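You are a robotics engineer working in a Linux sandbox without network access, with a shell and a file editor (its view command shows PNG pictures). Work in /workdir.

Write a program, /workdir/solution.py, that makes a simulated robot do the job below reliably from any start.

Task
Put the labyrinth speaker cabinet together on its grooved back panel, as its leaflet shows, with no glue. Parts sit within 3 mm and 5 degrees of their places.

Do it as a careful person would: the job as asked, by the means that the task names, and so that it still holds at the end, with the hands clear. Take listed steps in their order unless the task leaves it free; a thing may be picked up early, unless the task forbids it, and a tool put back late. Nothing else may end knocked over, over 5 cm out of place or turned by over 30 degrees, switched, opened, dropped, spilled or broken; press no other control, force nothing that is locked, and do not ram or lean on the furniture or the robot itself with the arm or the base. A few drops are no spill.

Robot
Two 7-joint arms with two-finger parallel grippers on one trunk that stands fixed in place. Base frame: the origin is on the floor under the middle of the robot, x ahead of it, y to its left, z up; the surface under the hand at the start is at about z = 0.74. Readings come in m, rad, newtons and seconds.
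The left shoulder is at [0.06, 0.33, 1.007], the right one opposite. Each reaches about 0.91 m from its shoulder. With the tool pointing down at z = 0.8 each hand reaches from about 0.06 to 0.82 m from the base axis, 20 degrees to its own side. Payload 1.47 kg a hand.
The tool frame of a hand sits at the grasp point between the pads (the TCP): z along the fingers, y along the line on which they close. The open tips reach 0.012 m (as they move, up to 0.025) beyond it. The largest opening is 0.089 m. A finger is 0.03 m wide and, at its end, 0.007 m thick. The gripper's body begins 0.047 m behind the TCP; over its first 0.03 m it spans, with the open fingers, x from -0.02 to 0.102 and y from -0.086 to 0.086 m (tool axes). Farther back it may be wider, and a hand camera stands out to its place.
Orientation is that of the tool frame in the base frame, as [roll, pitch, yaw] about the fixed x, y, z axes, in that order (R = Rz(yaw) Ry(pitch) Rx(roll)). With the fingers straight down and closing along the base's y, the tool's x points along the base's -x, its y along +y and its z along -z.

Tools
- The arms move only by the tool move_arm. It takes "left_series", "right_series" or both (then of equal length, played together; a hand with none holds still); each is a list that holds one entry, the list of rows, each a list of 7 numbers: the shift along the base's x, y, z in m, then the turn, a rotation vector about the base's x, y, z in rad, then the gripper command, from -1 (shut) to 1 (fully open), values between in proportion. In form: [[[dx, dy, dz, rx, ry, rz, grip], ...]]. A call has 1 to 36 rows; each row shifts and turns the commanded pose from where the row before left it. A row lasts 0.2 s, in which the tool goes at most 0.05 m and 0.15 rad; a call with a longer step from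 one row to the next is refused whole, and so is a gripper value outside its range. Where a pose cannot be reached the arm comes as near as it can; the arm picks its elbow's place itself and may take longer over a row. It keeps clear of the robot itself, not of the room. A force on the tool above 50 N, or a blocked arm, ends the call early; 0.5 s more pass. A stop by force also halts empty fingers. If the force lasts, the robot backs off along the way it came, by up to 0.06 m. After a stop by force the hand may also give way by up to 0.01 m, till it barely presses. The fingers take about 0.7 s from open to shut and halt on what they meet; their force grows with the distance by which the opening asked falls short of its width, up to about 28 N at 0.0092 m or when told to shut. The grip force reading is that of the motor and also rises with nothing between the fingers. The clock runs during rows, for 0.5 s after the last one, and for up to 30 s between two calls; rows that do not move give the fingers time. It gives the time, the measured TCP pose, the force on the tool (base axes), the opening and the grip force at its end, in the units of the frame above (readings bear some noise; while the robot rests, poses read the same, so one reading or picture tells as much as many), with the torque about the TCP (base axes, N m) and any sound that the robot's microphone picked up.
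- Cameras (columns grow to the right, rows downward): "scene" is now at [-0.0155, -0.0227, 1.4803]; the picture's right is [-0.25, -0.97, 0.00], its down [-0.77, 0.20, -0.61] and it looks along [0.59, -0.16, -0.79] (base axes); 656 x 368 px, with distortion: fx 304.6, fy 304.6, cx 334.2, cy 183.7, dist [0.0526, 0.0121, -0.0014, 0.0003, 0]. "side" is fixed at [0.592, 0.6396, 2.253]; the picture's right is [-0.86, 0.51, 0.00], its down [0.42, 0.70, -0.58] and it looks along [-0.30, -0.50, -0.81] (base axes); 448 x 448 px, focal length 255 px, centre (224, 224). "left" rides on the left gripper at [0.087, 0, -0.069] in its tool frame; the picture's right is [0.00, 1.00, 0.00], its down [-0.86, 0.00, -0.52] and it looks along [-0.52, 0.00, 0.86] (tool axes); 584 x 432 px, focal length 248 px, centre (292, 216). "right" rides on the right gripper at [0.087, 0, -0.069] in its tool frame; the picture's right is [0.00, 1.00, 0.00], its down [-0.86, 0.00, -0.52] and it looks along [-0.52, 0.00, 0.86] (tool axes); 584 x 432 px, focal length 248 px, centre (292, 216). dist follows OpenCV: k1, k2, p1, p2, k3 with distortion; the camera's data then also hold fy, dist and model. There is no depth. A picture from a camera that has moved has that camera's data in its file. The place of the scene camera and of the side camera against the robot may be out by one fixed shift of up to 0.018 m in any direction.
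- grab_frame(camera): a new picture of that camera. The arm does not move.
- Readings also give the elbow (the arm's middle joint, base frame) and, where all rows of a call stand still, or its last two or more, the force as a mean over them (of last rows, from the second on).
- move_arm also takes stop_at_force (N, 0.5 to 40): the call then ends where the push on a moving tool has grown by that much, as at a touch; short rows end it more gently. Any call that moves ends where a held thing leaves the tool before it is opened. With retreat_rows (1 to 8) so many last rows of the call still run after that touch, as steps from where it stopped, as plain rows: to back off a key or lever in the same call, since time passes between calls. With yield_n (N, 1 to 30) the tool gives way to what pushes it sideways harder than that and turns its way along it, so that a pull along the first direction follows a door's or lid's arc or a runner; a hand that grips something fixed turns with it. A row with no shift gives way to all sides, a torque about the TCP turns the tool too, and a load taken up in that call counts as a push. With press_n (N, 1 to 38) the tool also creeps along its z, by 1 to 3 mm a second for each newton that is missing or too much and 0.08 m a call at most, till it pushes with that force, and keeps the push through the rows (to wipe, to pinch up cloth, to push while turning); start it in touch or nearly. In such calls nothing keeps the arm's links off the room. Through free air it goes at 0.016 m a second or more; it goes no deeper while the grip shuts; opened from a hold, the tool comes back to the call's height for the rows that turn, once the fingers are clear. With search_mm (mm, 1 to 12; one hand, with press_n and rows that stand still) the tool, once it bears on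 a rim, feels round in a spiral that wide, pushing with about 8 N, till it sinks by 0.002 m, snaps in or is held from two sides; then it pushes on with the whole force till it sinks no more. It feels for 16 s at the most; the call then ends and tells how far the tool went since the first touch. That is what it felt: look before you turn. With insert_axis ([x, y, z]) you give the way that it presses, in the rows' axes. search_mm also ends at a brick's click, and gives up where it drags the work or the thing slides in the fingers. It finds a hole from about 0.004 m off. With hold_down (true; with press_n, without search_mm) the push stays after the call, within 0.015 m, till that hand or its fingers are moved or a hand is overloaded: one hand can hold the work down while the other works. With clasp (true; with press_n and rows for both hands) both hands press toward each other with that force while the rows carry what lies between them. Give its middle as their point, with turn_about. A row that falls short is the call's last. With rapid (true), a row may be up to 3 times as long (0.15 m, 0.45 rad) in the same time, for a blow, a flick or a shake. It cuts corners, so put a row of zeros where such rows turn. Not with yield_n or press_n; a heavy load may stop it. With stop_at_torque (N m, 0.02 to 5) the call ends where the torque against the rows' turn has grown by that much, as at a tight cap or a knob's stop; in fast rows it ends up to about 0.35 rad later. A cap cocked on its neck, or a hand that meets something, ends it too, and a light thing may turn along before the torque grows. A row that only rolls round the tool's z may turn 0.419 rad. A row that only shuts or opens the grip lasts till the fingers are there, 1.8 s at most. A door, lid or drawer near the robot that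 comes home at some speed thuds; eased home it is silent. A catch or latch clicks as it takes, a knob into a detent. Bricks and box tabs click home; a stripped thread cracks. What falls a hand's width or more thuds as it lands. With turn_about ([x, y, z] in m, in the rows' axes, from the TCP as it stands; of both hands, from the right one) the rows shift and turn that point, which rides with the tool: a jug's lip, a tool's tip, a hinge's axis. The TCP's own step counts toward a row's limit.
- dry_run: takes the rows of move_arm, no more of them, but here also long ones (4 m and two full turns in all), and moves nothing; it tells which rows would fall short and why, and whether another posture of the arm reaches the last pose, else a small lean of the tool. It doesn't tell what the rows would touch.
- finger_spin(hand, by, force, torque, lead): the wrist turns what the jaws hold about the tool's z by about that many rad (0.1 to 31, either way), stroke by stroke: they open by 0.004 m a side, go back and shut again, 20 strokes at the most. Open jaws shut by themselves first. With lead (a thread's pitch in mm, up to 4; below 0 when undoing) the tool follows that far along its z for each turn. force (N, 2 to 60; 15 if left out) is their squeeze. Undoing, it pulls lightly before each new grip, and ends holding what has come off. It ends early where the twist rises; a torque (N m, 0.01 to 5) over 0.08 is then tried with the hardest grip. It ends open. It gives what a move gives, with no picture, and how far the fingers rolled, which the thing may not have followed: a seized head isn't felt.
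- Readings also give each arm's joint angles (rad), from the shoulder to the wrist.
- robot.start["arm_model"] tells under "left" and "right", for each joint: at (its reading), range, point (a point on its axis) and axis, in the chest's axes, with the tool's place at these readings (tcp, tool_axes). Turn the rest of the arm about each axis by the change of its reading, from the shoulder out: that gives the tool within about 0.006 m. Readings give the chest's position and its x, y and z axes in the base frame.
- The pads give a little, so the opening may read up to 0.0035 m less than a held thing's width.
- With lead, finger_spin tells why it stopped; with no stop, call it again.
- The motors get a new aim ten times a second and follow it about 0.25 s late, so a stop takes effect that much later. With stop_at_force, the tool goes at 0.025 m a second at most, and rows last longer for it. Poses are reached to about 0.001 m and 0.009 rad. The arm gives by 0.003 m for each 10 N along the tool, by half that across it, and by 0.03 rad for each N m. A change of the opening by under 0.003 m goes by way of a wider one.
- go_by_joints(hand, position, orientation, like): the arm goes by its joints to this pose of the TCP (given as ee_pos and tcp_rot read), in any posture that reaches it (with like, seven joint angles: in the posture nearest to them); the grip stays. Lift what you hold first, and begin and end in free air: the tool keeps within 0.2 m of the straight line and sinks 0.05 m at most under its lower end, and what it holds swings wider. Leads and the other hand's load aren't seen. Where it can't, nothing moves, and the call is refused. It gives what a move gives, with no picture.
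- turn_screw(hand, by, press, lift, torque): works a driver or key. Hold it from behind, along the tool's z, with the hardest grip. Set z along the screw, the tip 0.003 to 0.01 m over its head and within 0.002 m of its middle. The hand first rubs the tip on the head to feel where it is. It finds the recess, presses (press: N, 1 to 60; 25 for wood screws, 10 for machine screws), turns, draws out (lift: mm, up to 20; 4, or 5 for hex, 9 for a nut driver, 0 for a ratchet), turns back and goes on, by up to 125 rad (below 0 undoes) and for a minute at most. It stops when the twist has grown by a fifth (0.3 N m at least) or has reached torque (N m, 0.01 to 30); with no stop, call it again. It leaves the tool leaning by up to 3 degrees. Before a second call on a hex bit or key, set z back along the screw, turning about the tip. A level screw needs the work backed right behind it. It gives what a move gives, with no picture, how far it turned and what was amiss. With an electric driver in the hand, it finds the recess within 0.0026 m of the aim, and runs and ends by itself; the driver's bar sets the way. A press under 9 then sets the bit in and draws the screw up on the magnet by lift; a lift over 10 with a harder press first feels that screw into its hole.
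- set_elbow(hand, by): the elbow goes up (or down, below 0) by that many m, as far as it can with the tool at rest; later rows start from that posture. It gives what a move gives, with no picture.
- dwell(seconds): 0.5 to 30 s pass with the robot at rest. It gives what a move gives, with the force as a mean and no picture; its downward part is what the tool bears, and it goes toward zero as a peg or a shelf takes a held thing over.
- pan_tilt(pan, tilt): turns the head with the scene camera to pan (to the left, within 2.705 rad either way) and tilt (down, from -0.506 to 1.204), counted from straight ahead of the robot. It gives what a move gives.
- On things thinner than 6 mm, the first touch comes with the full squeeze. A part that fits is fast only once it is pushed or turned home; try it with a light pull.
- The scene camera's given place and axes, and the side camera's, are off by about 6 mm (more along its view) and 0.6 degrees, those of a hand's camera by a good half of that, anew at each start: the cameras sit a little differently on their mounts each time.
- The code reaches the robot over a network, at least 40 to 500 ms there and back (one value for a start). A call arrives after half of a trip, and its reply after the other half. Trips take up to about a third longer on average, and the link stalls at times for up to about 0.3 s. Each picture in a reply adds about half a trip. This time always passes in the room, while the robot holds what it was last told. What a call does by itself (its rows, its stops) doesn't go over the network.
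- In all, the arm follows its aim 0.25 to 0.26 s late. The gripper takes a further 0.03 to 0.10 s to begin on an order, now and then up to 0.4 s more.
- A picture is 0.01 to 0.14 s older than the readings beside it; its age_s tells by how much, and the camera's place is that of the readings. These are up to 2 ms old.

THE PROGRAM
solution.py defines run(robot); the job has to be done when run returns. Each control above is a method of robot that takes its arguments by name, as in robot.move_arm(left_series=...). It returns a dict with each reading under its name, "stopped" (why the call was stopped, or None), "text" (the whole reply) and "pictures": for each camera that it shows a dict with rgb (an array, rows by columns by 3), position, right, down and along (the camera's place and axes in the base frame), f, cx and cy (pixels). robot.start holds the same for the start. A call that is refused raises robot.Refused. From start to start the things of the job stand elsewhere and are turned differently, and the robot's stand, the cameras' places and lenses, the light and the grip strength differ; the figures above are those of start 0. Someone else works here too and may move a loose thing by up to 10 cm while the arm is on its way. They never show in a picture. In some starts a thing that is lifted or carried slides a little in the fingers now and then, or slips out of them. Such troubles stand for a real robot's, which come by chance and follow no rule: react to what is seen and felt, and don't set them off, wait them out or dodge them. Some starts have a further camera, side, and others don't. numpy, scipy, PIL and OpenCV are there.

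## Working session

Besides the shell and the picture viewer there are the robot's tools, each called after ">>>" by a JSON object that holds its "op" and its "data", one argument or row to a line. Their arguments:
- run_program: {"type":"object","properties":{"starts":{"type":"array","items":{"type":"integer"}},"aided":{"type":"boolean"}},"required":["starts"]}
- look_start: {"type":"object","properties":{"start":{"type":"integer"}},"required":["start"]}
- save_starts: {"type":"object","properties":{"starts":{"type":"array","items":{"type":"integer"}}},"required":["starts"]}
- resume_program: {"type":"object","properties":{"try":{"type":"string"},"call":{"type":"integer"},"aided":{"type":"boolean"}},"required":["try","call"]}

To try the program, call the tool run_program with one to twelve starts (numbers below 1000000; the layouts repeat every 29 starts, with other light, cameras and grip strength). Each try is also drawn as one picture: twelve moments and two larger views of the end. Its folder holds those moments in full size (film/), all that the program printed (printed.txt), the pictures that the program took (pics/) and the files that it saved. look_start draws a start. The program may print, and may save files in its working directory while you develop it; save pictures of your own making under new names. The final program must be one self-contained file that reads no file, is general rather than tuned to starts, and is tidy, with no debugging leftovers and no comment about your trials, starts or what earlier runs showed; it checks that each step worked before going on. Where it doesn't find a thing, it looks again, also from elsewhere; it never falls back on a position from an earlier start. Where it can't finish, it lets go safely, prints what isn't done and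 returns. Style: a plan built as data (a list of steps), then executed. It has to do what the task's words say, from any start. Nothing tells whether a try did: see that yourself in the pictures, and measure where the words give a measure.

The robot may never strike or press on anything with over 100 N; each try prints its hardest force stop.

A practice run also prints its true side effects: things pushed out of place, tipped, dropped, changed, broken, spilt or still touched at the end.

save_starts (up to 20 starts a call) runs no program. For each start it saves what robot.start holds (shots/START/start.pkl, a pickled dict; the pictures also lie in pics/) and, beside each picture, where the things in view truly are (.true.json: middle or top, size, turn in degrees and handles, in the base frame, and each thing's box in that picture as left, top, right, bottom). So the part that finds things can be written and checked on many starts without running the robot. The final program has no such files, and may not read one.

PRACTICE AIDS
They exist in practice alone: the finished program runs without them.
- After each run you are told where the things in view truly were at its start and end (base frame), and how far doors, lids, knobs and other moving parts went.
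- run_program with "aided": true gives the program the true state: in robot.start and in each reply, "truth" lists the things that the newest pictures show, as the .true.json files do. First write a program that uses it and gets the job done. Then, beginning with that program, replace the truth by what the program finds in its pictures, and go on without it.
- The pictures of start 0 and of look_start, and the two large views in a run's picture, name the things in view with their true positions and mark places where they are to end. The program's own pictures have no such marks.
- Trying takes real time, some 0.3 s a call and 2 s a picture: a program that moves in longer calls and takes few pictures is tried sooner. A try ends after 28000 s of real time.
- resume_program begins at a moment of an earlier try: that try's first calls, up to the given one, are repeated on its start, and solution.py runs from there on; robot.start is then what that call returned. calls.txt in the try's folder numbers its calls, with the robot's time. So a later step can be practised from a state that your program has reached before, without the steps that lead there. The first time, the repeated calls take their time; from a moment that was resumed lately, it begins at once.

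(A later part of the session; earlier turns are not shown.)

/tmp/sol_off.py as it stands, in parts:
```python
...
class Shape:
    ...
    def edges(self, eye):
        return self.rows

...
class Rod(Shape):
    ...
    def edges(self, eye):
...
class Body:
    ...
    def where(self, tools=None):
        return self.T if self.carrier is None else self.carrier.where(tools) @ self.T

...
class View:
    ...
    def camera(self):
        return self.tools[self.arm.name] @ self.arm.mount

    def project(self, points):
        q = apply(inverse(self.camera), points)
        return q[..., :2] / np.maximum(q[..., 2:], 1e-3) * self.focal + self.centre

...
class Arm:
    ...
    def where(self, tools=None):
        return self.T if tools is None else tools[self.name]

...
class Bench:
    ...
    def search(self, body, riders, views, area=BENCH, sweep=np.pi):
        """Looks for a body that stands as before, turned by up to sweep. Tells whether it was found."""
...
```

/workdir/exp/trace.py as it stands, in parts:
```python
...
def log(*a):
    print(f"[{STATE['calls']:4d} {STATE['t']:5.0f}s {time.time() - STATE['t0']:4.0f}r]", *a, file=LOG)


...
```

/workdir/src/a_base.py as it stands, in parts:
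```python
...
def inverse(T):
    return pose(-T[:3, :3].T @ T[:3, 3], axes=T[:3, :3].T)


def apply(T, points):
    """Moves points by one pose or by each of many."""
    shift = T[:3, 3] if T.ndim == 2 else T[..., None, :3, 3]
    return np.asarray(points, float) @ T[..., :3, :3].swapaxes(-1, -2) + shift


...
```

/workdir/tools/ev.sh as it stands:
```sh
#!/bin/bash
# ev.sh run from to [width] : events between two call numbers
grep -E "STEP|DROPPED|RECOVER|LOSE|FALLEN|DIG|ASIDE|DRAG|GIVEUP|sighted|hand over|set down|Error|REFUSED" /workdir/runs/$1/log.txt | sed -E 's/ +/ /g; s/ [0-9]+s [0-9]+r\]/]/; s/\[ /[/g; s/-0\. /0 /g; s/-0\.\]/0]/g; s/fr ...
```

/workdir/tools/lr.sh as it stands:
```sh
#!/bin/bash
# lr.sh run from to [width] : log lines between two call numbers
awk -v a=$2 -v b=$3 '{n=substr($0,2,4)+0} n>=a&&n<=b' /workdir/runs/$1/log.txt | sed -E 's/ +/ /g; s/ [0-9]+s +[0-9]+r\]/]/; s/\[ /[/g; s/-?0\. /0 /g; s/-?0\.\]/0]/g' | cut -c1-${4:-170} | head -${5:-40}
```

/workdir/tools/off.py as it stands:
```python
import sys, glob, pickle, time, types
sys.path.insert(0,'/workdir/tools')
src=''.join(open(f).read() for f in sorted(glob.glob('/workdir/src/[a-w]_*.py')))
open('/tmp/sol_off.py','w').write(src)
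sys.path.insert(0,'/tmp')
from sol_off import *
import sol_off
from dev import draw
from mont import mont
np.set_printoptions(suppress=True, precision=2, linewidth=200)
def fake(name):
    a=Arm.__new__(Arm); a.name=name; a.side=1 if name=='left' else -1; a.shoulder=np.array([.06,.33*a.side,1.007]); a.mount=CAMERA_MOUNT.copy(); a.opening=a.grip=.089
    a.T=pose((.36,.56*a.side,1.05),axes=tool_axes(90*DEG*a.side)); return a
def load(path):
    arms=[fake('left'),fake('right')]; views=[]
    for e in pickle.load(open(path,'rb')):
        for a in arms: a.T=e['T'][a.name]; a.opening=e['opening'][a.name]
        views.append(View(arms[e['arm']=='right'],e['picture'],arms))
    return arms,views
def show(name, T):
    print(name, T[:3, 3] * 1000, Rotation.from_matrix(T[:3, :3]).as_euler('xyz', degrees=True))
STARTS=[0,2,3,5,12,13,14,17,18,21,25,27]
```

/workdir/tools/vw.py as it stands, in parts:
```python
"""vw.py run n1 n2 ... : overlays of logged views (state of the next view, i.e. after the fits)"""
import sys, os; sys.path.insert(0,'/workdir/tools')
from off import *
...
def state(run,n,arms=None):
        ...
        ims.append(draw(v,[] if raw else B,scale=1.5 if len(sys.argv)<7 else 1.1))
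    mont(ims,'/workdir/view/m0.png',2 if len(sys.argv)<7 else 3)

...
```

```bash
cd /workdir; tools/ev.sh 041_start210 0 99999 175 | head -90
```

```text
[85] STEP second divider
[97] DROPPED divider [583.5 -21.5 861.7] [12. 0.3 177.6] in panel [8.7 21.9 114.2]
[104] Trouble the divider is not where it was
[116] LOSE divider [580.5 -24.4 779. ] [0 0. 177.5]
[125] FALLEN divider v[28, 29, 30] -> [578.6 -2.7 770.5] [-63.9 3.5 -2. ] 7s ('free', 0.88) TRUE [578. -3. 770.] yaw -2.0 tilt 64
[125] STEP first divider
[125] ASIDE divider
[125] Blocked the divider is hemmed in
[136] Trouble the divider does not come between the fingers
[149] LOSE divider [578.2 -2.7 770.3] [-63.8 2.4 -2. ]
[158] FALLEN divider v[35, 36, 37] -> [612.8 1.1 767. ] [-69.9 1.7 -0.6] 7s ('free', 0.96) TRUE [612. 1. 767.] yaw -1.0 tilt 69
[158] ASIDE divider
[158] Blocked the divider is hemmed in
[158] DRAG divider left [612.7 1.1 795.5] [180. 0. -150.] [43.6 24.5 0. ]
[164] LOSE divider [612.7 1.1 767. ] [-69.7 0.7 -0.6]
[165] NoneType None
[176] FALLEN divider v[38, 39, 40] -> None 19s None TRUE [640. 26. 763.] yaw -22.0 tilt 93
[176] LOSE divider [562.9 33.5 778.8] [-10.5 0. -0.7]
[185] FALLEN divider v[41, 42, 43] -> [640.5 26.2 763. ] [-87.1 -8.8 158.3] 8s ('free', 0.91) TRUE [640. 26. 763.] yaw -22.0 tilt 93
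[185] FALLEN divider v[41, 42, 43] -> [563.4 54.3 759.5] [-90. 0 -0.3] 7s ('flat', 0.93) TRUE [563. 54. 759.] yaw -1.0 tilt 90
[185] ASIDE divider
[194] move hand over [387.1 -116.2 904. ] [-45. 0.1 -151.2] value 14.9
[228] move hand over [387.3 -206.4 903.8] [-45. 0 -151.4] value 14.9
[511] STEP first dowel
[513] Trouble the left arm did not get there: fell short
[549] STEP second dowel
[563] DROPPED dowel [723. -213.2 857.1] [-0.1 0. -113.6] in panel [207.1 144.2 109.6]
[563] Astray the dowel has left the fingers
[572] FALLEN dowel v[99, 100, 101] -> [18. 0. 14.] [0. 0. 0.] 0s ('flat', -0.27) TRUE [733. -284. 764.] yaw -83.0 tilt 0
[584] Trouble the dowel does not come between the fingers
[584] LOSE dowel [724.4 -212.5 764. ] [0 0. -113.3]
[604] sighted [106, 107, 108] True [775.5 -261.6 743. ] [97.9 -90. 0. ] [10.3] TRUE [777. -263. 743.] yaw -173.0 tilt 90
[604] FALLEN dowel v[103, 104, 105] -> [775.5 -261.6 743. ] [97.9 -90. 0. ] 12s ('flat', 0.92) TRUE [777. -263. 743.] yaw -173.0 tilt 90
[607] sighted [109] True [776. -261.7 743. ] [-82.7 -90. 0. ] [10.5] TRUE [777. -263. 743.] yaw -173.0 tilt 90
[614] Trouble the dowel does not come between the fingers
[614] LOSE dowel [776. -261.7 743. ] [-82.7 -90. 0. ]
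[634] sighted [114, 115, 116] True [777. -262.4 743. ] [97.4 -90. 0. ] [10.5] TRUE [778. -263. 743.] yaw -172.0 tilt 90
[634] FALLEN dowel v[111, 112, 113] -> [777. -262.4 743. ] [97.4 -90. 0. ] 11s ('flat', 1.05) TRUE [778. -263. 743.] yaw -172.0 tilt 90
[637] sighted [117] True [777.1 -262.1 743. ] [98.4 -90. 0. ] [10.5] TRUE [778. -263. 743.] yaw -172.0 tilt 90
[644] Trouble the dowel does not come between the fingers
[644] LOSE dowel [777.1 -262.1 743. ] [98.4 -90. 0. ]
[664] sighted [122, 123, 124] True [778.1 -263.6 743. ] [97.6 -90. 0. ] [10.5] TRUE [778. -263. 743.] yaw -172.0 tilt 90
[664] FALLEN dowel v[119, 120, 121] -> [778.1 -263.6 743. ] [97.6 -90. 0. ] 10s ('flat', 1.05) TRUE [778. -263. 743.] yaw -172.0 tilt 90
[667] sighted [125] True [777.6 -262.4 743. ] [98.3 -90. 0. ] [10.5] TRUE [778. -263. 743.] yaw -172.0 tilt 90
[674] Trouble the dowel does not come between the fingers
[674] LOSE dowel [777.6 -262.4 743. ] [98.3 -90. 0. ]
[694] sighted [130, 131, 132] True [777.6 -263.7 743. ] [97.4 -90. 0. ] [10.5] TRUE [778. -263. 743.] yaw -172.0 tilt 90
[694] FALLEN dowel v[127, 128, 129] -> [777.6 -263.7 743. ] [97.4 -90. 0. ] 12s ('flat', 1.05) TRUE [778. -263. 743.] yaw -172.0 tilt 90
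[697] sighted [133] True [777.6 -263.1 743. ] [98. -90. 0.] [10.5] TRUE [778. -263. 743.] yaw -172.0 tilt 90
[704] Trouble the dowel does not come between the fingers
[704] LOSE dowel [777.6 -263.1 743. ] [98. -90. 0.]
[724] sighted [138, 139, 140] True [777.6 -263.1 743. ] [98.4 -90. 0. ] [10.5] TRUE [778. -263. 743.] yaw -172.0 tilt 90
[724] FALLEN dowel v[135, 136, 137] -> [777.6 -263.1 743. ] [98.4 -90. 0. ] 11s ('flat', 1.05) TRUE [778. -263. 743.] yaw -172.0 tilt 90
[727] sighted [141] True [777.4 -262.8 743. ] [97.9 -90. 0. ] [10.5] TRUE [778. -263. 743.] yaw -172.0 tilt 90
[734] Trouble the dowel does not come between the fingers
[734] LOSE dowel [777.4 -262.8 743. ] [97.9 -90. 0. ]
[754] sighted [146, 147, 148] True [777.6 -262.8 743. ] [98.6 -90. 0. ] [10.5] TRUE [778. -263. 743.] yaw -172.0 tilt 90
[754] FALLEN dowel v[143, 144, 145] -> [777.6 -262.8 743. ] [98.6 -90. 0. ] 12s ('flat', 1.05) TRUE [778. -263. 743.] yaw -172.0 tilt 90
[757] sighted [149] True [777.5 -263.2 743. ] [97.8 -90. 0. ] [10.5] TRUE [778. -263. 743.] yaw -172.0 tilt 90
[764] Trouble the dowel does not come between the fingers
[764] LOSE dowel [777.5 -263.2 743. ] [97.8 -90. 0. ]
[784] sighted [154, 155, 156] True [777.9 -263.7 743. ] [97.2 -90. 0. ] [10.5] TRUE [778. -263. 743.] yaw -172.0 tilt 90
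[784] FALLEN dowel v[151, 152, 153] -> [777.9 -263.7 743. ] [97.2 -90. 0. ] 10s ('flat', 1.05) TRUE [778. -263. 743.] yaw -172.0 tilt 90
[787] sighted [157] True [777.5 -263. 743. ] [99.1 -90. 0. ] [10.5] TRUE [778. -263. 743.] yaw -172.0 tilt 90
[794] GIVEUP second dowel the dowel does not come between the fingers
[830] STEP fourth dowel
[844] DROPPED dowel [654.1 29.6 857.3] [-6.4 10.3 -109.1] in panel [-35.1 70.9 109.8]
[844] Astray the dowel has left the fingers
[864] sighted [166, 167, 168] True [635.2 15.8 758. ] [68.3 -90. 0. ] [5.1] TRUE [635. 16. 758.] yaw 164.0 tilt 90
[864] FALLEN dowel v[163, 164, 165] -> [635.2 15.8 758. ] [68.3 -90. 0. ] 12s ('flat', 0.43) TRUE [635. 16. 758.] yaw 164.0 tilt 90
[864] Blocked the dowel is hemmed in
[864] DIG [('divider', [602.0, -16.0, 779.0])]
[864] ASIDE divider
[885] ASIDE dowel
[888] sighted [171] True [635.2 17.6 758. ] [-102.9 -90. 0. ] [9.4] TRUE [635. 16. 758.] yaw 164.0 tilt 90
[892] Blocked the dowel is hemmed in
[892] DIG [('damper', [583.0, 9.0, 778.0])]
[892] ASIDE damper
[908] ASIDE dowel
[913] sighted [175] True [634. 16.2 758. ] [77.6 -90. 0. ] [9.2] TRUE [635. 16. 758.] yaw 164.0 tilt 90
[928] STEP second divider
[939] move set down [390. 0. 770.] [0. 0. 0.] value 8.4
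[963] Trouble the back panel is not where it was
[1055] STEP fourth dowel
[1060] sighted [200] True [360.1 89.7 743. ] [177.5 -90. 0. ] [10.5] TRUE [360. 90. 743.] yaw 87.0 tilt 90
[1070] move hand over [420. 4.8 909.3] [0. -44.9 -90. ] value 15.4
```

```bash
cd /workdir; tools/lr.sh 041_start210 604 616 210 14; echo; tools/lr.sh 041_start210 634 646 210 12; echo; tools/lr.sh 041_start210 511 514 230 6; echo;  tools/lr.sh 041_start210 958 964 200 12
```

```text
[604] sighted [106, 107, 108] True [775.5 -261.6 743. ] [97.9 -90 0 ] [10.3] TRUE [777. -263. 743.] yaw -173.0 tilt 90
[604] FALLEN dowel v[103, 104, 105] from [724.4 -212.5 764. ] [0 0 -113.3] -> [775.5 -261.6 743. ] [97.9 -90 0 ] 12s ('flat', 0.92) TRUE [777. -263. 743.] yaw -173.0 tilt 90
[604] audit [103, 104, 105] bac0.82/1585 baf0.99/859 div0.91/186 sho0.90/193 lon0.99/124 lon0.89/362 dow0.92/628 dow0.97/111 dow0.70/111 dam0.99/95 dam0.94/66 div0.88/150 div0.77/114 dow0.47/174
[604] STEP second dowel
[604] pick dowel right at [775.5 -261.6 743. ] [97.9 -90 0 ] grasp [22.2 0 19. ] [0 -90 0] spare 0.007 wrist -1.49
[607] sighted [109] True [776. -261.7 743. ] [-82.7 -90 0 ] [10.5] TRUE [777. -263. 743.] yaw -173.0 tilt 90
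[612] move_arm right {'stop_at_force': 6} [774.1 -242.5 793.9] [-180 0.1 97.2] F [-0.3 0.5 0 ] op 18.5 ['stopped in row 4 (right hand): the force on the tool changed by as muc'] 
[614] RECOVER Trouble the dowel does not come between the fingers
[614] LOSE dowel [776. -261.7 743. ] [-82.7 -90 0 ]

[634] sighted [114, 115, 116] True [777. -262.4 743. ] [97.4 -90 0 ] [10.5] TRUE [778. -263. 743.] yaw -172.0 tilt 90
[634] FALLEN dowel v[111, 112, 113] from [776. -261.7 743. ] [-82.7 -90 0 ] -> [777. -262.4 743. ] [97.4 -90 0 ] 11s ('flat', 1.05) TRUE [778. -263. 743.] yaw -172.0 tilt 90
[634] audit [111, 112, 113] bac0.83/1198 baf0.99/1088 div0.88/170 sho0.97/178 lon1.00/111 lon0.85/267 dow0.89/628 dow0.78/111 dow0.67/111 dam0.92/78 div0.88/76 dow0.70/174
[634] STEP second dowel
[634] pick dowel right at [777. -262.4 743. ] [97.4 -90 0 ] grasp [21.4 7. 0 ] [90 0 -90] spare 0.012 wrist 0.06
[637] sighted [117] True [777.1 -262.1 743. ] [98.4 -90 0 ] [10.5] TRUE [778. -263. 743.] yaw -172.0 tilt 90
[642] move_arm right {'stop_at_force': 6} [769.4 -263.4 789.5] [-180 -0.5 8.5] F [-0.3 -0.1 0 ] op 37.9 ['stopped in row 5 (right hand): the force on the tool changed by as muc'] 
[644] RECOVER Trouble the dowel does not come between the fingers
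[644] LOSE dowel [777.1 -262.1 743. ] [98.4 -90 0 ]

[511] fit back panel v[93, 94] r5 sup 0.82/1817 moved [0 0.1 0 ] [0 0 -0.2] -> [582.5 -3.8 747.5] [0 0 -90.9]
[511] fit long wall v[93, 94] r5 sup 0.99/326 moved [0 0.3 0.1] [-0.1 0 0 ] 
[511] SEATED [0 0.3 0.1] [-0.1 0 0 ]
[511] STEP first dowel
[511] pick dowel right at [720.8 -176.6 764. ] [0 0 96.6] grasp [3.8 0 26.8] [180 -12. 180] spare 0.077 wrist -0.9
[513] RECOVER Trouble the left arm did not get there: fell short

[959] hold divider v[180] moved [-0.3 0 0 ] [0 -0.2 0 ] sup 0.79
[959] fit back panel v[180] r5 sup 0.88/1102 moved [0 -0.3 0 ] [0 0 0.1] -> [582.7 -4.1 747.5] [0 0 -90.9]
[963] hold divider v[181] moved [0.4 0 0 ] [0 0.6 0 ] sup 0.75
[963] fit back panel v[181] r5 sup 0.50/783 moved [0.4 -0.1 0 ] [0 0 0.1] -> [583.1 -4.2 747.5] [0 0 -90.8]
[963] fit back panel v[181] r14 sup 0.47/804 moved [4.5 0 0 ] [0 0 0] -> [587.3 -4.2 747.5] [0 0 -91.]
[963] fit back panel v[181] r8 sup 0.41/830 moved [0.4 -0.1 0 ] [0 0 0] -> [593.1 -4.3 747.5] [0 0 -90.9]
[963] fit back panel v[181] r8 sup 0.26/812 moved [-2.5 0 0 ] [0 0 0.1] -> [587.3 2.9 747.5] [0 0 -90.8]
[963] fit back panel v[181] r8 sup 0.38/788 moved [0.6 -1.9 0 ] [0 0 0.1] -> [583.3 4. 747.5] [0 0 -90.8]
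[963] fit back panel v[181] r8 sup 0.24/726 moved [-0.7 0.2 0 ] [0 0 0] -> [575. 3.1 747.5] [0 0 -90.9]
[963] fit back panel v[181] r8 sup 0.38/715 moved [2.2 0.2 0 ] [0 0 -0.1] -> [574.9 -3.9 747.5] [0 0 -91.]
[963] fit back panel v[181] r8 sup 0.29/708 moved [-0.8 2.8 0 ] [0 0 0] -> [574.8 -8.4 747.5] [0 0 -90.9]
[963] fit back panel v[181] r8 sup 0.30/745 moved [1.3 -1.5 0 ] [0 0 -0.7] -> [584. -15.6 747.5] [0 0 -91.6]
```

```bash
cd /workdir; tools/ev.sh 041_start222 0 99999 150 | grep -v -E "LOSE dowel|sighted" | head -90
```

```text
[55] STEP first divider
[71] DROPPED divider [460. -33.5 791. ] [-11.6 0 -92.8] in panel [-43.5 -19.5 43.5]
[78] Trouble the divider does not sit in its place
[89] LOSE divider [456.6 -34.1 779.1] [-7.9 0 -92.8]
[98] FALLEN divider v[24, 25, 26] -> [457.2 -27.5 779.7] [-7.2 0.3 -92.8] 7s ('free', 0.9) TRUE [457. -28. 779.] yaw -93.0 tilt 8
[166] STEP third divider
[186] DROPPED divider [359.4 -27.6 779.4] [-11.8 0.1 -93. ] in panel [56.8 -20.3 31.9]
[193] Trouble the divider does not sit in its place
[236] STEP first damper
[258] DROPPED damper [429.4 -52. 834.8] [-0.1 -0.1 176.9] in panel [-13.1 0 87.3]
[356] STEP first long wall
[368] DROPPED long wall [561.5 148.7 864.9] [-3.9 -2.9 -43.2] in panel [-132.6 -207.9 117.4]
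[368] Astray the long wall has left the fingers
[377] FALLEN long wall v[71, 72, 73] -> [584.7 165.8 766. ] [-90. 0. 129.9] 3s ('flat', 0.96) TRUE [585. 166. 766.] yaw -50.0 tilt 90
[386] move hand over [452.7 304.1 904.2] [45. -0.1 -28.6] value 14.9
[428] STEP second long wall
[442] DROPPED long wall [515.4 37.7 866.1] [-6. -2.7 146.1] in panel [-92.5 -94.7 118.6]
[442] Astray the long wall has left the fingers
[451] FALLEN long wall v[82, 83, 84] -> [528.8 53.3 753.7] [105.4 0. 170.8] 3s ('free', 0.97) TRUE [529. 53. 753.] yaw -9.0 tilt 75
[451] Blocked the long wall is hemmed in
[462] Trouble the long wall does not come between the fingers
[473] Blocked the long wall is hemmed in
[473] DRAG long wall left [532. 63.8 775.4] [180. 0. -150.] [11.8 -2.1 0. ]
[477] LOSE long wall [532. 63.8 745.4] [91. -0.1 170.1]
[478] NoneType None
[489] FALLEN long wall v[89, 90, 91] -> [541.3 62.2 746. ] [90. 0. 170.] 3s ('flat', 0.99) TRUE [541. 62. 746.] yaw -10.0 tilt 90
[500] move hand over [449.3 295. 904.4] [-45. 0.1 0.1] value 15.2
[613] STEP third dowel
[624] DROPPED dowel [485.7 -153.2 858. ] [-5.1 -6.5 -142.3] in panel [-72.7 97.4 110.5]
[624] Astray the dowel has left the fingers
[642] FALLEN dowel v[106, 107, 108] -> [514.6 -143.6 743. ] [171.5 -90. 0. ] 10s ('flat', 0.64) TRUE [513. -142. 743.] yaw -100.0 tilt 90
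[657] move set down [420. 120. 743.] [0 90. 0.] value 25.2
[676] move hand over [417.6 115.6 909.2] [45.1 0. -28.6] value 15.3
[770] Astray the dowel is not in its hole
[790] FALLEN dowel v[125, 126, 127] -> None 12s None TRUE [333. -114. 812.] yaw -92.0 tilt 90
[808] FALLEN dowel v[131, 132, 133] -> None 10s None TRUE [333. -114. 812.] yaw -92.0 tilt 90
[861] FALLEN dowel v[137, 138, 139, 140, 141, 142] -> None 39s None TRUE [507. 13. 808.] yaw 177.0 tilt 0
[911] FALLEN dowel v[152, 153, 154, 155, 156, 157] -> None 41s None 
[961] FALLEN dowel v[167, 168, 169, 170, 171, 172] -> None 38s None TRUE [705. -161. 764.] yaw -96.0 tilt 0
[1001] FALLEN dowel v[182, 183, 184] -> None 33s None TRUE [333. -114. 812.] yaw -92.0 tilt 90
[1021] FALLEN dowel v[194, 195, 196] -> None 15s None TRUE [337. 22. 808.] yaw 177.0 tilt 0
[1021] ASIDE baffle
[1068] FALLEN dowel v[202, 203, 204] -> None 17s None TRUE [705. -161. 764.] yaw -96.0 tilt 0
[1068] Trouble the dowel is nowhere to be seen
[1120] FALLEN dowel v[211, 212, 213] -> [407.5 -40.9 810.3] [-109.8 29.5 170.9] 57s ('free', 0.51) TRUE [337. 22. 808.] yaw 177.0 tilt 0
[1150] Trouble the dowel does not come between the fingers
[1192] FALLEN dowel v[232, 233, 234] -> None 33s None TRUE [507. 13. 808.] yaw 177.0 tilt 0
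[1230] FALLEN dowel v[244, 245, 246] -> None 31s None TRUE [333. -114. 812.] yaw -92.0 tilt 90
[1286] FALLEN dowel v[256, 257, 258, 259, 260, 261] -> None 53s None TRUE [705. -161. 764.] yaw -96.0 tilt 0
[1326] FALLEN dowel v[271, 272, 273, 274, 275, 276] -> [380.6 192.8 775. ] [18.4 -90. 0. ] 34s ('flat', 0.36) 
[1339] Trouble the dowel does not come between the fingers
[1360] FALLEN dowel v[285, 286, 287] -> [381.3 192.6 775. ] [20.1 -90. 0. ] 13s ('flat', 0.49) 
[1377] Trouble the dowel does not come between the fingers
[1400] FALLEN dowel v[293, 294, 295] -> [380.4 192.5 775. ] [17.8 -90. 0. ] 11s ('flat', 0.47) TRUE [337. 22. 808.] yaw 177.0 tilt 0
[1415] Trouble the dowel does not come between the fingers
[1435] FALLEN dowel v[301, 302, 303] -> [380.7 192.7 775. ] [18.5 -90. 0. ] 10s ('flat', 0.47) TRUE [337. 22. 808.] yaw 177.0 tilt 0
[1453] Trouble the dowel does not come between the fingers
[1477] FALLEN dowel v[309, 310, 311] -> [380.8 192.2 775. ] [18.4 -90. 0. ] 9s ('flat', 0.48) TRUE [507. 13. 808.] yaw 177.0 tilt 0
[1492] Trouble the dowel does not come between the fingers
[1512] FALLEN dowel v[317, 318, 319] -> [380.8 192.5 775. ] [19.3 -90. 0. ] 8s ('flat', 0.51) TRUE [507. 13. 808.] yaw 177.0 tilt 0
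[1529] GIVEUP third dowel the dowel does not come between the fingers
[1533] STEP fourth dowel
[1546] DROPPED dowel [502.6 -125.9 858.1] [0 -15.9 176.7] in panel [-87.6 69.7 110.6]
[1553] Astray the dowel is not in its hole
[1571] FALLEN dowel v[327, 328, 329] -> [471.1 -88.4 758. ] [118.8 -90. 0. ] 8s ('flat', 0.63) TRUE [471. -87. 758.] yaw -151.0 tilt 90
[1571] Blocked the dowel is hemmed in
[1571] DRAG dowel left [475.4 -96.3 785. ] [180. 0. -90.] [12. -0.3 0. ]
[1578] NoneType None
[1599] FALLEN dowel v[333, 334, 335] -> [473.9 -85.7 758. ] [121.4 -90. 0. ] 9s ('flat', 0.82) TRUE [474. -86. 758.] yaw 31.0 tilt 90
[1599] Blocked the dowel is hemmed in
[1599] DRAG dowel left [478.6 -93.4 785. ] [180. 0. 0] [-0.3 12. 0. ]
[1606] NoneType None
[1628] FALLEN dowel v[339, 340, 341] -> [474. -78.3 758. ] [121.3 -90. 0. ] 9s ('flat', 0.79) TRUE [474. -78. 758.] yaw 31.0 tilt 90
[1644] move set down [450. -210. 743.] [0 90. 0.] value 25.6
[1664] move hand over [630. -5. 909.5] [0 -45. 90.] value 15.3
[1666] Astray the dowel has left the fingers
[1687] FALLEN dowel v[349, 350, 351] -> [481.7 -186.5 743. ] [32.4 -90. 0. ] 9s ('flat', 1.05) TRUE [482. -187. 743.] yaw -57.0 tilt 90
[1701] move hand over [630. -4.7 909.2] [0. -45. 90.] value 15.4
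[1783] Trouble the back panel does not take the dowel
[1843] Astray the dowel is not in its hole
[1885] FALLEN dowel v[373, 374, 375] -> None 35s None TRUE [503. -125. 812.] yaw -93.0 tilt 90
[1903] FALLEN dowel v[385, 386, 387] -> [531.5 -124.4 758. ] [86.7 -90. 0. ] 10s ('flat', 0.28) TRUE [503. -125. 812.] yaw -93.0 tilt 90
[1903] Blocked the dowel is hemmed in
[1903] DIG [('long wall', [415.0, -120.0, 779.0])]
[1903] ASIDE long wall
[1922] ASIDE dowel
[1939] Trouble the dowel does not come between the fingers
[1959] FALLEN dowel v[395, 396, 397] -> [532.1 -119.4 758. ] [88.5 -90. 0. ] 11s ('flat', 0.43) TRUE [562. 390. 803.] yaw -90.0 tilt 90
[1959] STEP second long wall
[1959] ASIDE dowel
```

```bash
cd /workdir; tools/lr.sh 041_start222 642 772 175 200 | grep -v -E "fit back panel|fit dowel hole" | sed -E "s/'stopped in row.*//; s/\{'stop_at_force': ([0-9.]+)\}/feel\1/; s/\{'press_n': ([0-9.]+)\}/press\1/; s/move_arm //" | head -90
```

```text
[642] sighted [109, 110, 111] True [514.6 -143.6 743. ] [171.5 -90 0 ] [8.3] TRUE [513. -142. 743.] yaw -100.0 tilt 90
[642] FALLEN dowel v[106, 107, 108] from [485.7 -153.2 858. ] [-5.1 -6.5 -142.3] -> [514.6 -143.6 743. ] [171.5 -90 0 ] 10s ('flat', 0.64) TRUE [513. -142. 743.] yaw -100.0 ti
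[642] audit [106, 107, 108] bac0.87/2703 baf1.00/836 rac0.86/183 div0.93/230 div0.87/191 sho0.94/294 sho0.90/191 dow0.97/375 dow0.77/35 dow0.83/58 dow0.69/58 dam1.00/94 dam0.9
[642] STEP third dowel
[642] pick dowel left at [514.6 -143.6 743. ] [171.5 -90 0 ] grasp [21.4 13.5 0 ] [-90 0 90] spare 0.06 wrist -0.8
[644] go_by_joints right {} [501.3 -599.3 1029.4] [179.7 0.1 30 ] F [0.4 -0.7 0 ] op 89.2 [] [-1. 0.1 0.5 1.7 -0.1 1.3 -1. ]
[648] sighted [112] True [512.7 -141.8 743. ] [169.3 -90 0 ] [10.5] TRUE [513. -142. 743.] yaw -100.0 tilt 90
[656] holds 29.8 F [0.1 0 0.4] q [0.6 0.9 0.3 1.3 -0.3 1. -0.8]
[657] move set down [420 120 743.] [0 90 0] value 25.2
[661] left feel3 [-77.6 -240.1 -65.1] [0 89.9 -177.3] F [-0.4 0 1.3] op 29.8 [
[664] pick dowel left at [419.6 119.3 743. ] [0 90 0] grasp [22.2 0 19. ] [0 -90 0] spare 0.292 wrist 0.61
[667] sighted [114] True [419.6 119.3 743. ] [180 -90 0] [10.5] TRUE [420 120 743.] yaw -90.0 tilt 90
[675] holds 6.0 F [0 0.1 0.1] q [0.1 0.3 0.4 2.4 -0.2 0.5 0.7]
[676] move hand over [417.6 115.6 909.2] [45.1 0 -28.6] value 15.3
[683] hold dowel v[116, 117] moved [0.5 0 -0.3] [0 0.7 0 ] sup 0.72
[689] holds 5.5 F [0.4 0.1 0 ] q [2.8 -0.3 -1.8 2.4 1.1 -0.2 -2.9]
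[691] move enter 1 value 0.1
[701] dowel in hand [0 0 27.2] [180 0 180] hole [0.6 0.2]
[707] right feel1.5 [-2.4 -0.7 15.5] [0.4 -16. 0.1] F [-0.3 0.4 0 ] op 5.5 [
[708] right press4 [-0.5 -0.4 15.4] [0 0.1 0 ] F [-0.7 0.2 4.3] op 5.5 [] 
[712] dowel in hand [0 0 27.2] [180 0 180] hole [-0.1 0.2]
[718] right feel1.5 [-1.9 -0.2 15.2] [0.1 -16.4 -0.1] F [0.4 0.3 0.4] op 5.5 [
[719] right press4 [-0.8 -0.5 15.2] [-0.2 0.1 0 ] F [-0.5 -0.5 4.2] op 5.5 [] 
[723] dowel in hand [0 0 27.2] [180 0 180] hole [-0.2 0.2]
[729] right feel1.5 [-4.4 -0.9 14.3] [0.3 -16.1 0 ] F [-0.2 -0.4 0.5] op 5.5 [
[730] right press4 [-1.8 -0.9 15.2] [-0.3 0.3 -0.1] F [0.5 -0.5 3.9] op 5.5 [] 
[734] dowel in hand [0 0 27.2] [180 0 180] hole [-0.1 0.3]
[740] right feel1.5 [-1.9 -0.1 13.6] [0.1 -16.1 -0.1] F [0.7 -0.5 0 ] op 5.5 [
[741] right press4 [-0.2 -1.1 14.6] [0.1 0.1 0.1] F [0.9 -0.3 4. ] op 5.5 [] 
[745] dowel in hand [0 0 27.2] [-180 0 -180] hole [0 0.2]
[752] right press4 [-1.5 0.5 13.7] [0 -0.2 0.3] F [0 -0.4 4.1] op 5.5 [] 
[756] dowel in hand [0 0 27.2] [-180 0 -180] hole [0 -0.1]
[761] right feel1.5 [-2.3 -0.2 11.4] [0.1 -15.7 0 ] F [0.3 -0.3 0.5] op 5.5 [
[762] right press4 [-2. -1.9 13. ] [-0.3 0 0.2] F [0.4 -0.4 3.9] op 5.5 [] 
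[763] right press9 [-2.4 -2.5 12.1] [-0.3 0.1 0.2] F [1.1 -0.9 8.3] op 5.5 [] 
[763] leave [-2.4 -2.5 12.1] [-0.3 0.1 0.2] q [2.5 0.8 -1.8 2.6 0.9 1. 0 ]
[770] RECOVER Astray the dowel is not in its hole
[770] LOSE dowel [330.1 -116.1 808. ] [0 0 177.]
[772] go_by_joints right {} [303.1 -92.5 980.3] [179.9 -13. -41.7] F [0.3 -0.7 -0.4] op 88.8 [] [0.9 -0.4 0 2.4 -0.2 1.2 1.7]
```

```bash
cd /workdir; cat > tools/zoom.py <<'E'
"""zoom.py run n ... : crops round the held part (or the tool point) of logged views"""
import sys; sys.path.insert(0,'/workdir/tools')
from vw import *
ims=[]; R=45; S=5
for a in sys.argv[1:]:
    if 'start' in a: run=a; continue
    if a.startswith('R'): R=int(a[1:]); S=225/R; continue
    v,B,arms=state(run,int(a)); held=[b for b in B if isinstance(b.carrier,Arm)]
    p=held[0].where(v.tools)[:3,3] if held else apply(v.tools[v.arm.name],(0,0,.03))
    c=v.project(p); M=np.array([[S,0,S*(R-c[0])],[0,S,S*(R-c[1])]])
    im=cv2.warpAffine(v.image.astype(np.uint8),M,(450,450),flags=cv2.INTER_CUBIC)[...,::-1].copy()
    for b in held:
        rows=b.shape.edges(apply(inverse(b.where(v.tools)),v.camera[:3,3]))
        for q in v.project(apply(b.where(v.tools),rows[:,:3])): cv2.circle(im,tuple(np.round(M@np.r_[q,1]).astype(int)),1,(0,255,0),-1)
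    cv2.putText(im,a,(5,20),0,.7,(0,255,255),2); ims.append(im)
while len(ims)%4: ims.append(ims[0]*0)
cv2.imwrite('/workdir/view/m0.png',np.vstack([np.hstack(ims[i:i+4]) for i in range(0,len(ims),4)]))
E
python tools/zoom.py 041_start222 116 117 118 119 120 121 123 124
```

```text
(no output)
```

View /workdir/view/m0.png

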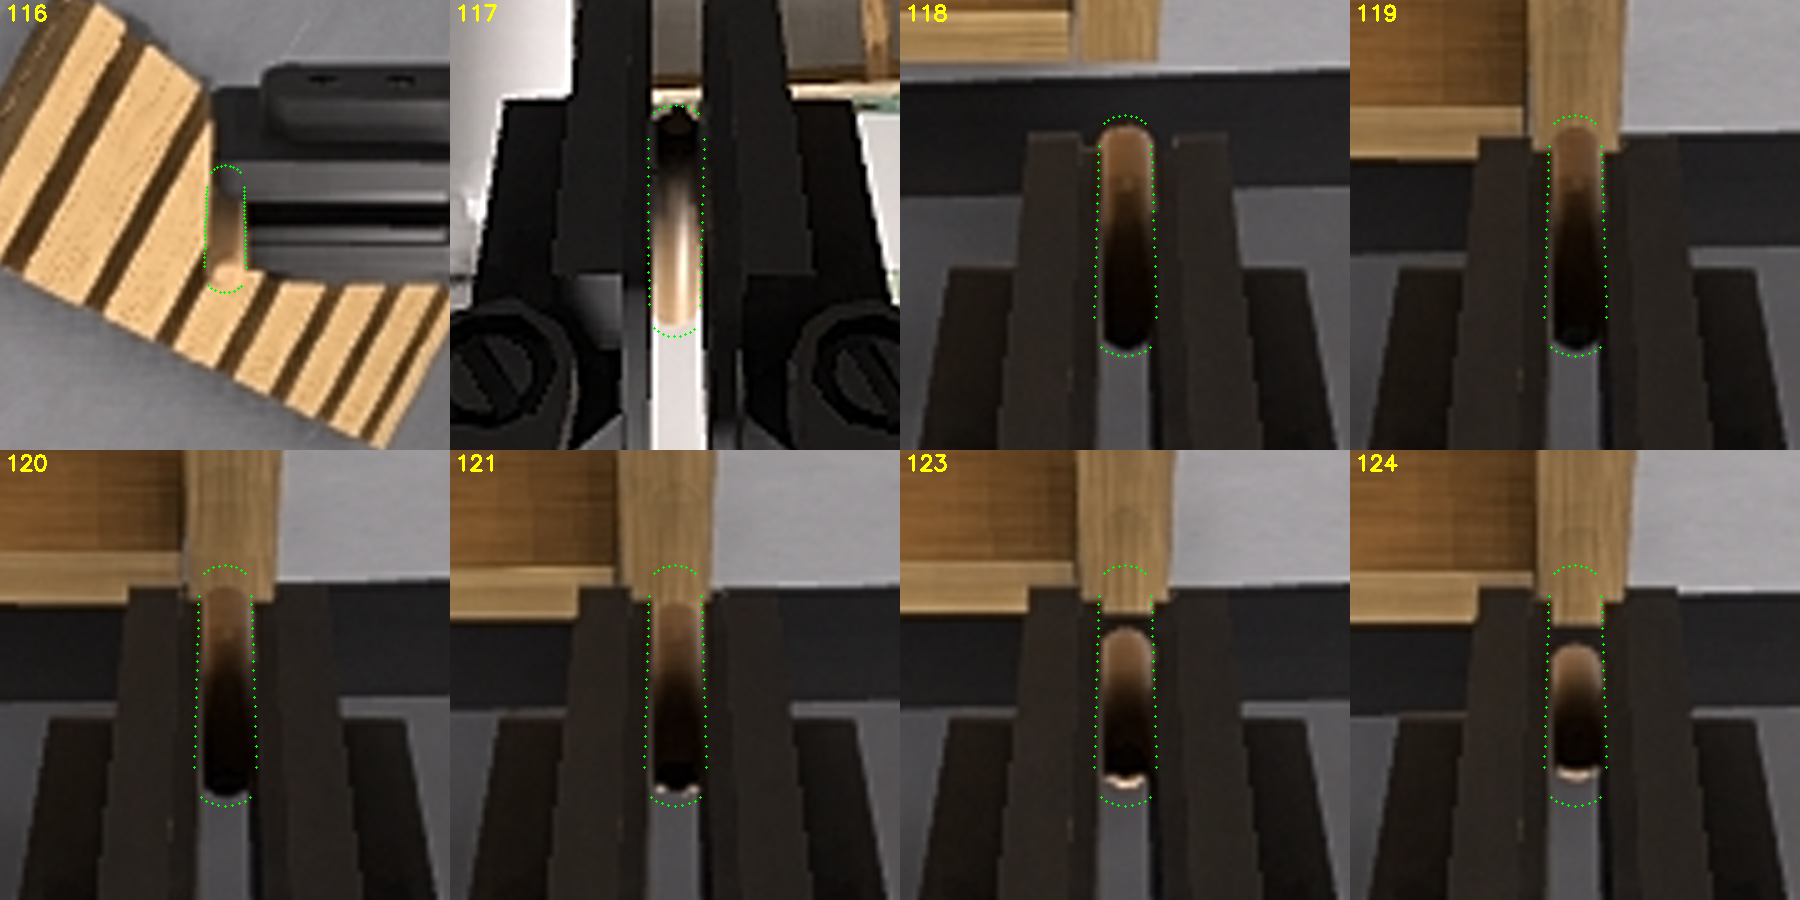

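```bash
cd /workdir; cat > tools/peg.py <<'E'
import glob,re,sys
rows=[]
for f in sorted(glob.glob('/workdir/runs/0[234]*/log.txt')):
    cur=None; handed=False
    for l in open(f):
        if 'STEP' in l or 'RECOVER' in l:
            if cur: rows.append(cur+[('REC '+l.split('RECOVER')[1].strip()[-28:]) if 'RECOVER' in l else 'ok'])
            cur=None; handed=False
        if 'move hand over' in l: handed=True
        if 'dowel in hand' in l:
            if cur is None: cur=[f.split('/')[3],int(l[1:5]),handed,0,[]]
            cur[3]+=1
        if cur and "press_n': 4" in l:
            m=re.search(r'\} \[([^]]*)\]',l); cur[4].append([float(x) for x in m.group(1).split()])
import collections
print(collections.Counter((r[2],r[3],r[5]) for r in rows))
for r in rows:
    if (r[3]>1 and 'left the fin' not in r[5]): print(r[0],r[1],r[2],r[5],[tuple(x) for x in r[4]][:4])
E
python tools/peg.py | cut -c1-900
```

```text
Counter({(False, 1, 'ok'): 92, (True, 1, 'ok'): 20, (False, 3, 'ok'): 2, (False, 6, 'REC anel does not take the dowel'): 1, (False, 1, 'REC the dowel is not in its hole'): 1, (True, 6, 'REC the dowel is not in its hole'): 1, (True, 6, 'REC anel does not take the dowel'): 1, (False, 3, 'REC the dowel is not in its hole'): 1})
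021_start31 453 False REC anel does not take the dowel [(-0.5, 0.7, 16.6), (-1.6, 0.7, 16.3), (-4.0, 0.9, 15.8), (0.3, 0.5, 14.9)]
031_start50 598 False ok [(0.3, -0.6, 15.5), (-0.6, -0.8, 15.4), (-2.2, 0.2, 1.7)]
031_start50 2834 False ok [(-1.0, -0.3, 14.8), (-0.8, -0.3, 15.0), (-3.9, -0.7, 1.8)]
041_start222 701 True REC the dowel is not in its hole [(-0.5, -0.4, 15.4), (-0.8, -0.5, 15.2), (-1.8, -0.9, 15.2), (-0.2, -1.1, 14.6)]
041_start222 1728 True REC anel does not take the dowel [(-1.0, -0.6, 15.6), (-1.3, -0.6, 15.9), (-2.0, -0.6, 15.7), (0.3, -0.9, 15.8)]
041_start222 1806 False REC the dowel is not in its hole [(-1.4, -0.9, 14.2), (-1.4, -0.8, 13.5), (-3.1, -0.8, 12.6)]
```

```bash
cd /workdir; tools/lr.sh 041_start210 604 800 200 300 | grep -E "pick dowel|move_arm" | sed -E "s/'stopped in row.*//" | cut -c1-140; python tools/vw.py 041_start210 109 110 117 118 >/dev/null 2>&1
```

```text
[604] pick dowel right at [775.5 -261.6 743. ] [97.9 -90 0 ] grasp [22.2 0 19. ] [0 -90 0] spare 0.007 wrist -1.49
[612] move_arm right {'stop_at_force': 6} [774.1 -242.5 793.9] [-180 0.1 97.2] F [-0.3 0.5 0 ] op 18.5 [
[634] pick dowel right at [777. -262.4 743. ] [97.4 -90 0 ] grasp [21.4 7. 0 ] [90 0 -90] spare 0.012 wrist 0.06
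[642] move_arm right {'stop_at_force': 6} [769.4 -263.4 789.5] [-180 -0.5 8.5] F [-0.3 -0.1 0 ] op 37.9 [
[664] pick dowel right at [778.1 -263.6 743. ] [97.6 -90 0 ] grasp [21.4 7. 0 ] [90 0 -90] spare 0.011 wrist 0.06
[672] move_arm right {'stop_at_force': 6} [771.9 -262.8 787. ] [180 -0.6 8.5] F [0.2 -0.3 -0.8] op 37.8 [
[694] pick dowel right at [777.6 -263.7 743. ] [97.4 -90 0 ] grasp [21.4 7. 0 ] [90 0 -90] spare 0.011 wrist 0.06
[702] move_arm right {'stop_at_force': 6} [770.9 -265.1 779.3] [179.8 -0.6 8.2] F [-0.7 -0.1 -0.4] op 37.5 [
[724] pick dowel right at [777.6 -263.1 743. ] [98.4 -90 0 ] grasp [21.4 7. 0 ] [90 0 -90] spare 0.011 wrist 0.05
[732] move_arm right {'stop_at_force': 6} [771.9 -263.8 775.5] [-179.9 -0.8 7.9] F [-0.7 0 0.9] op 38.1 [
[754] pick dowel right at [777.6 -262.8 743. ] [98.6 -90 0 ] grasp [21.4 7. 0 ] [90 0 -90] spare 0.011 wrist 0.04
[762] move_arm right {'stop_at_force': 6} [772.8 -264. 775.9] [179.9 -0.4 7.6] F [0 -0.6 -0.9] op 37.7 [
[784] pick dowel right at [777.9 -263.7 743. ] [97.2 -90 0 ] grasp [21.4 7. 0 ] [90 0 -90] spare 0.011 wrist 0.07
[792] move_arm right {'stop_at_force': 6} [774.5 -263.5 768.2] [179.8 -0.9 8.9] F [-0.6 0.9 0.2] op 38.6 [
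[798] pick dowel right at [728.8 -248. 764. ] [0 0.1 96.6] grasp [0 0 27.2] [180 0 180] spare 0.05 wrist 1.68
```

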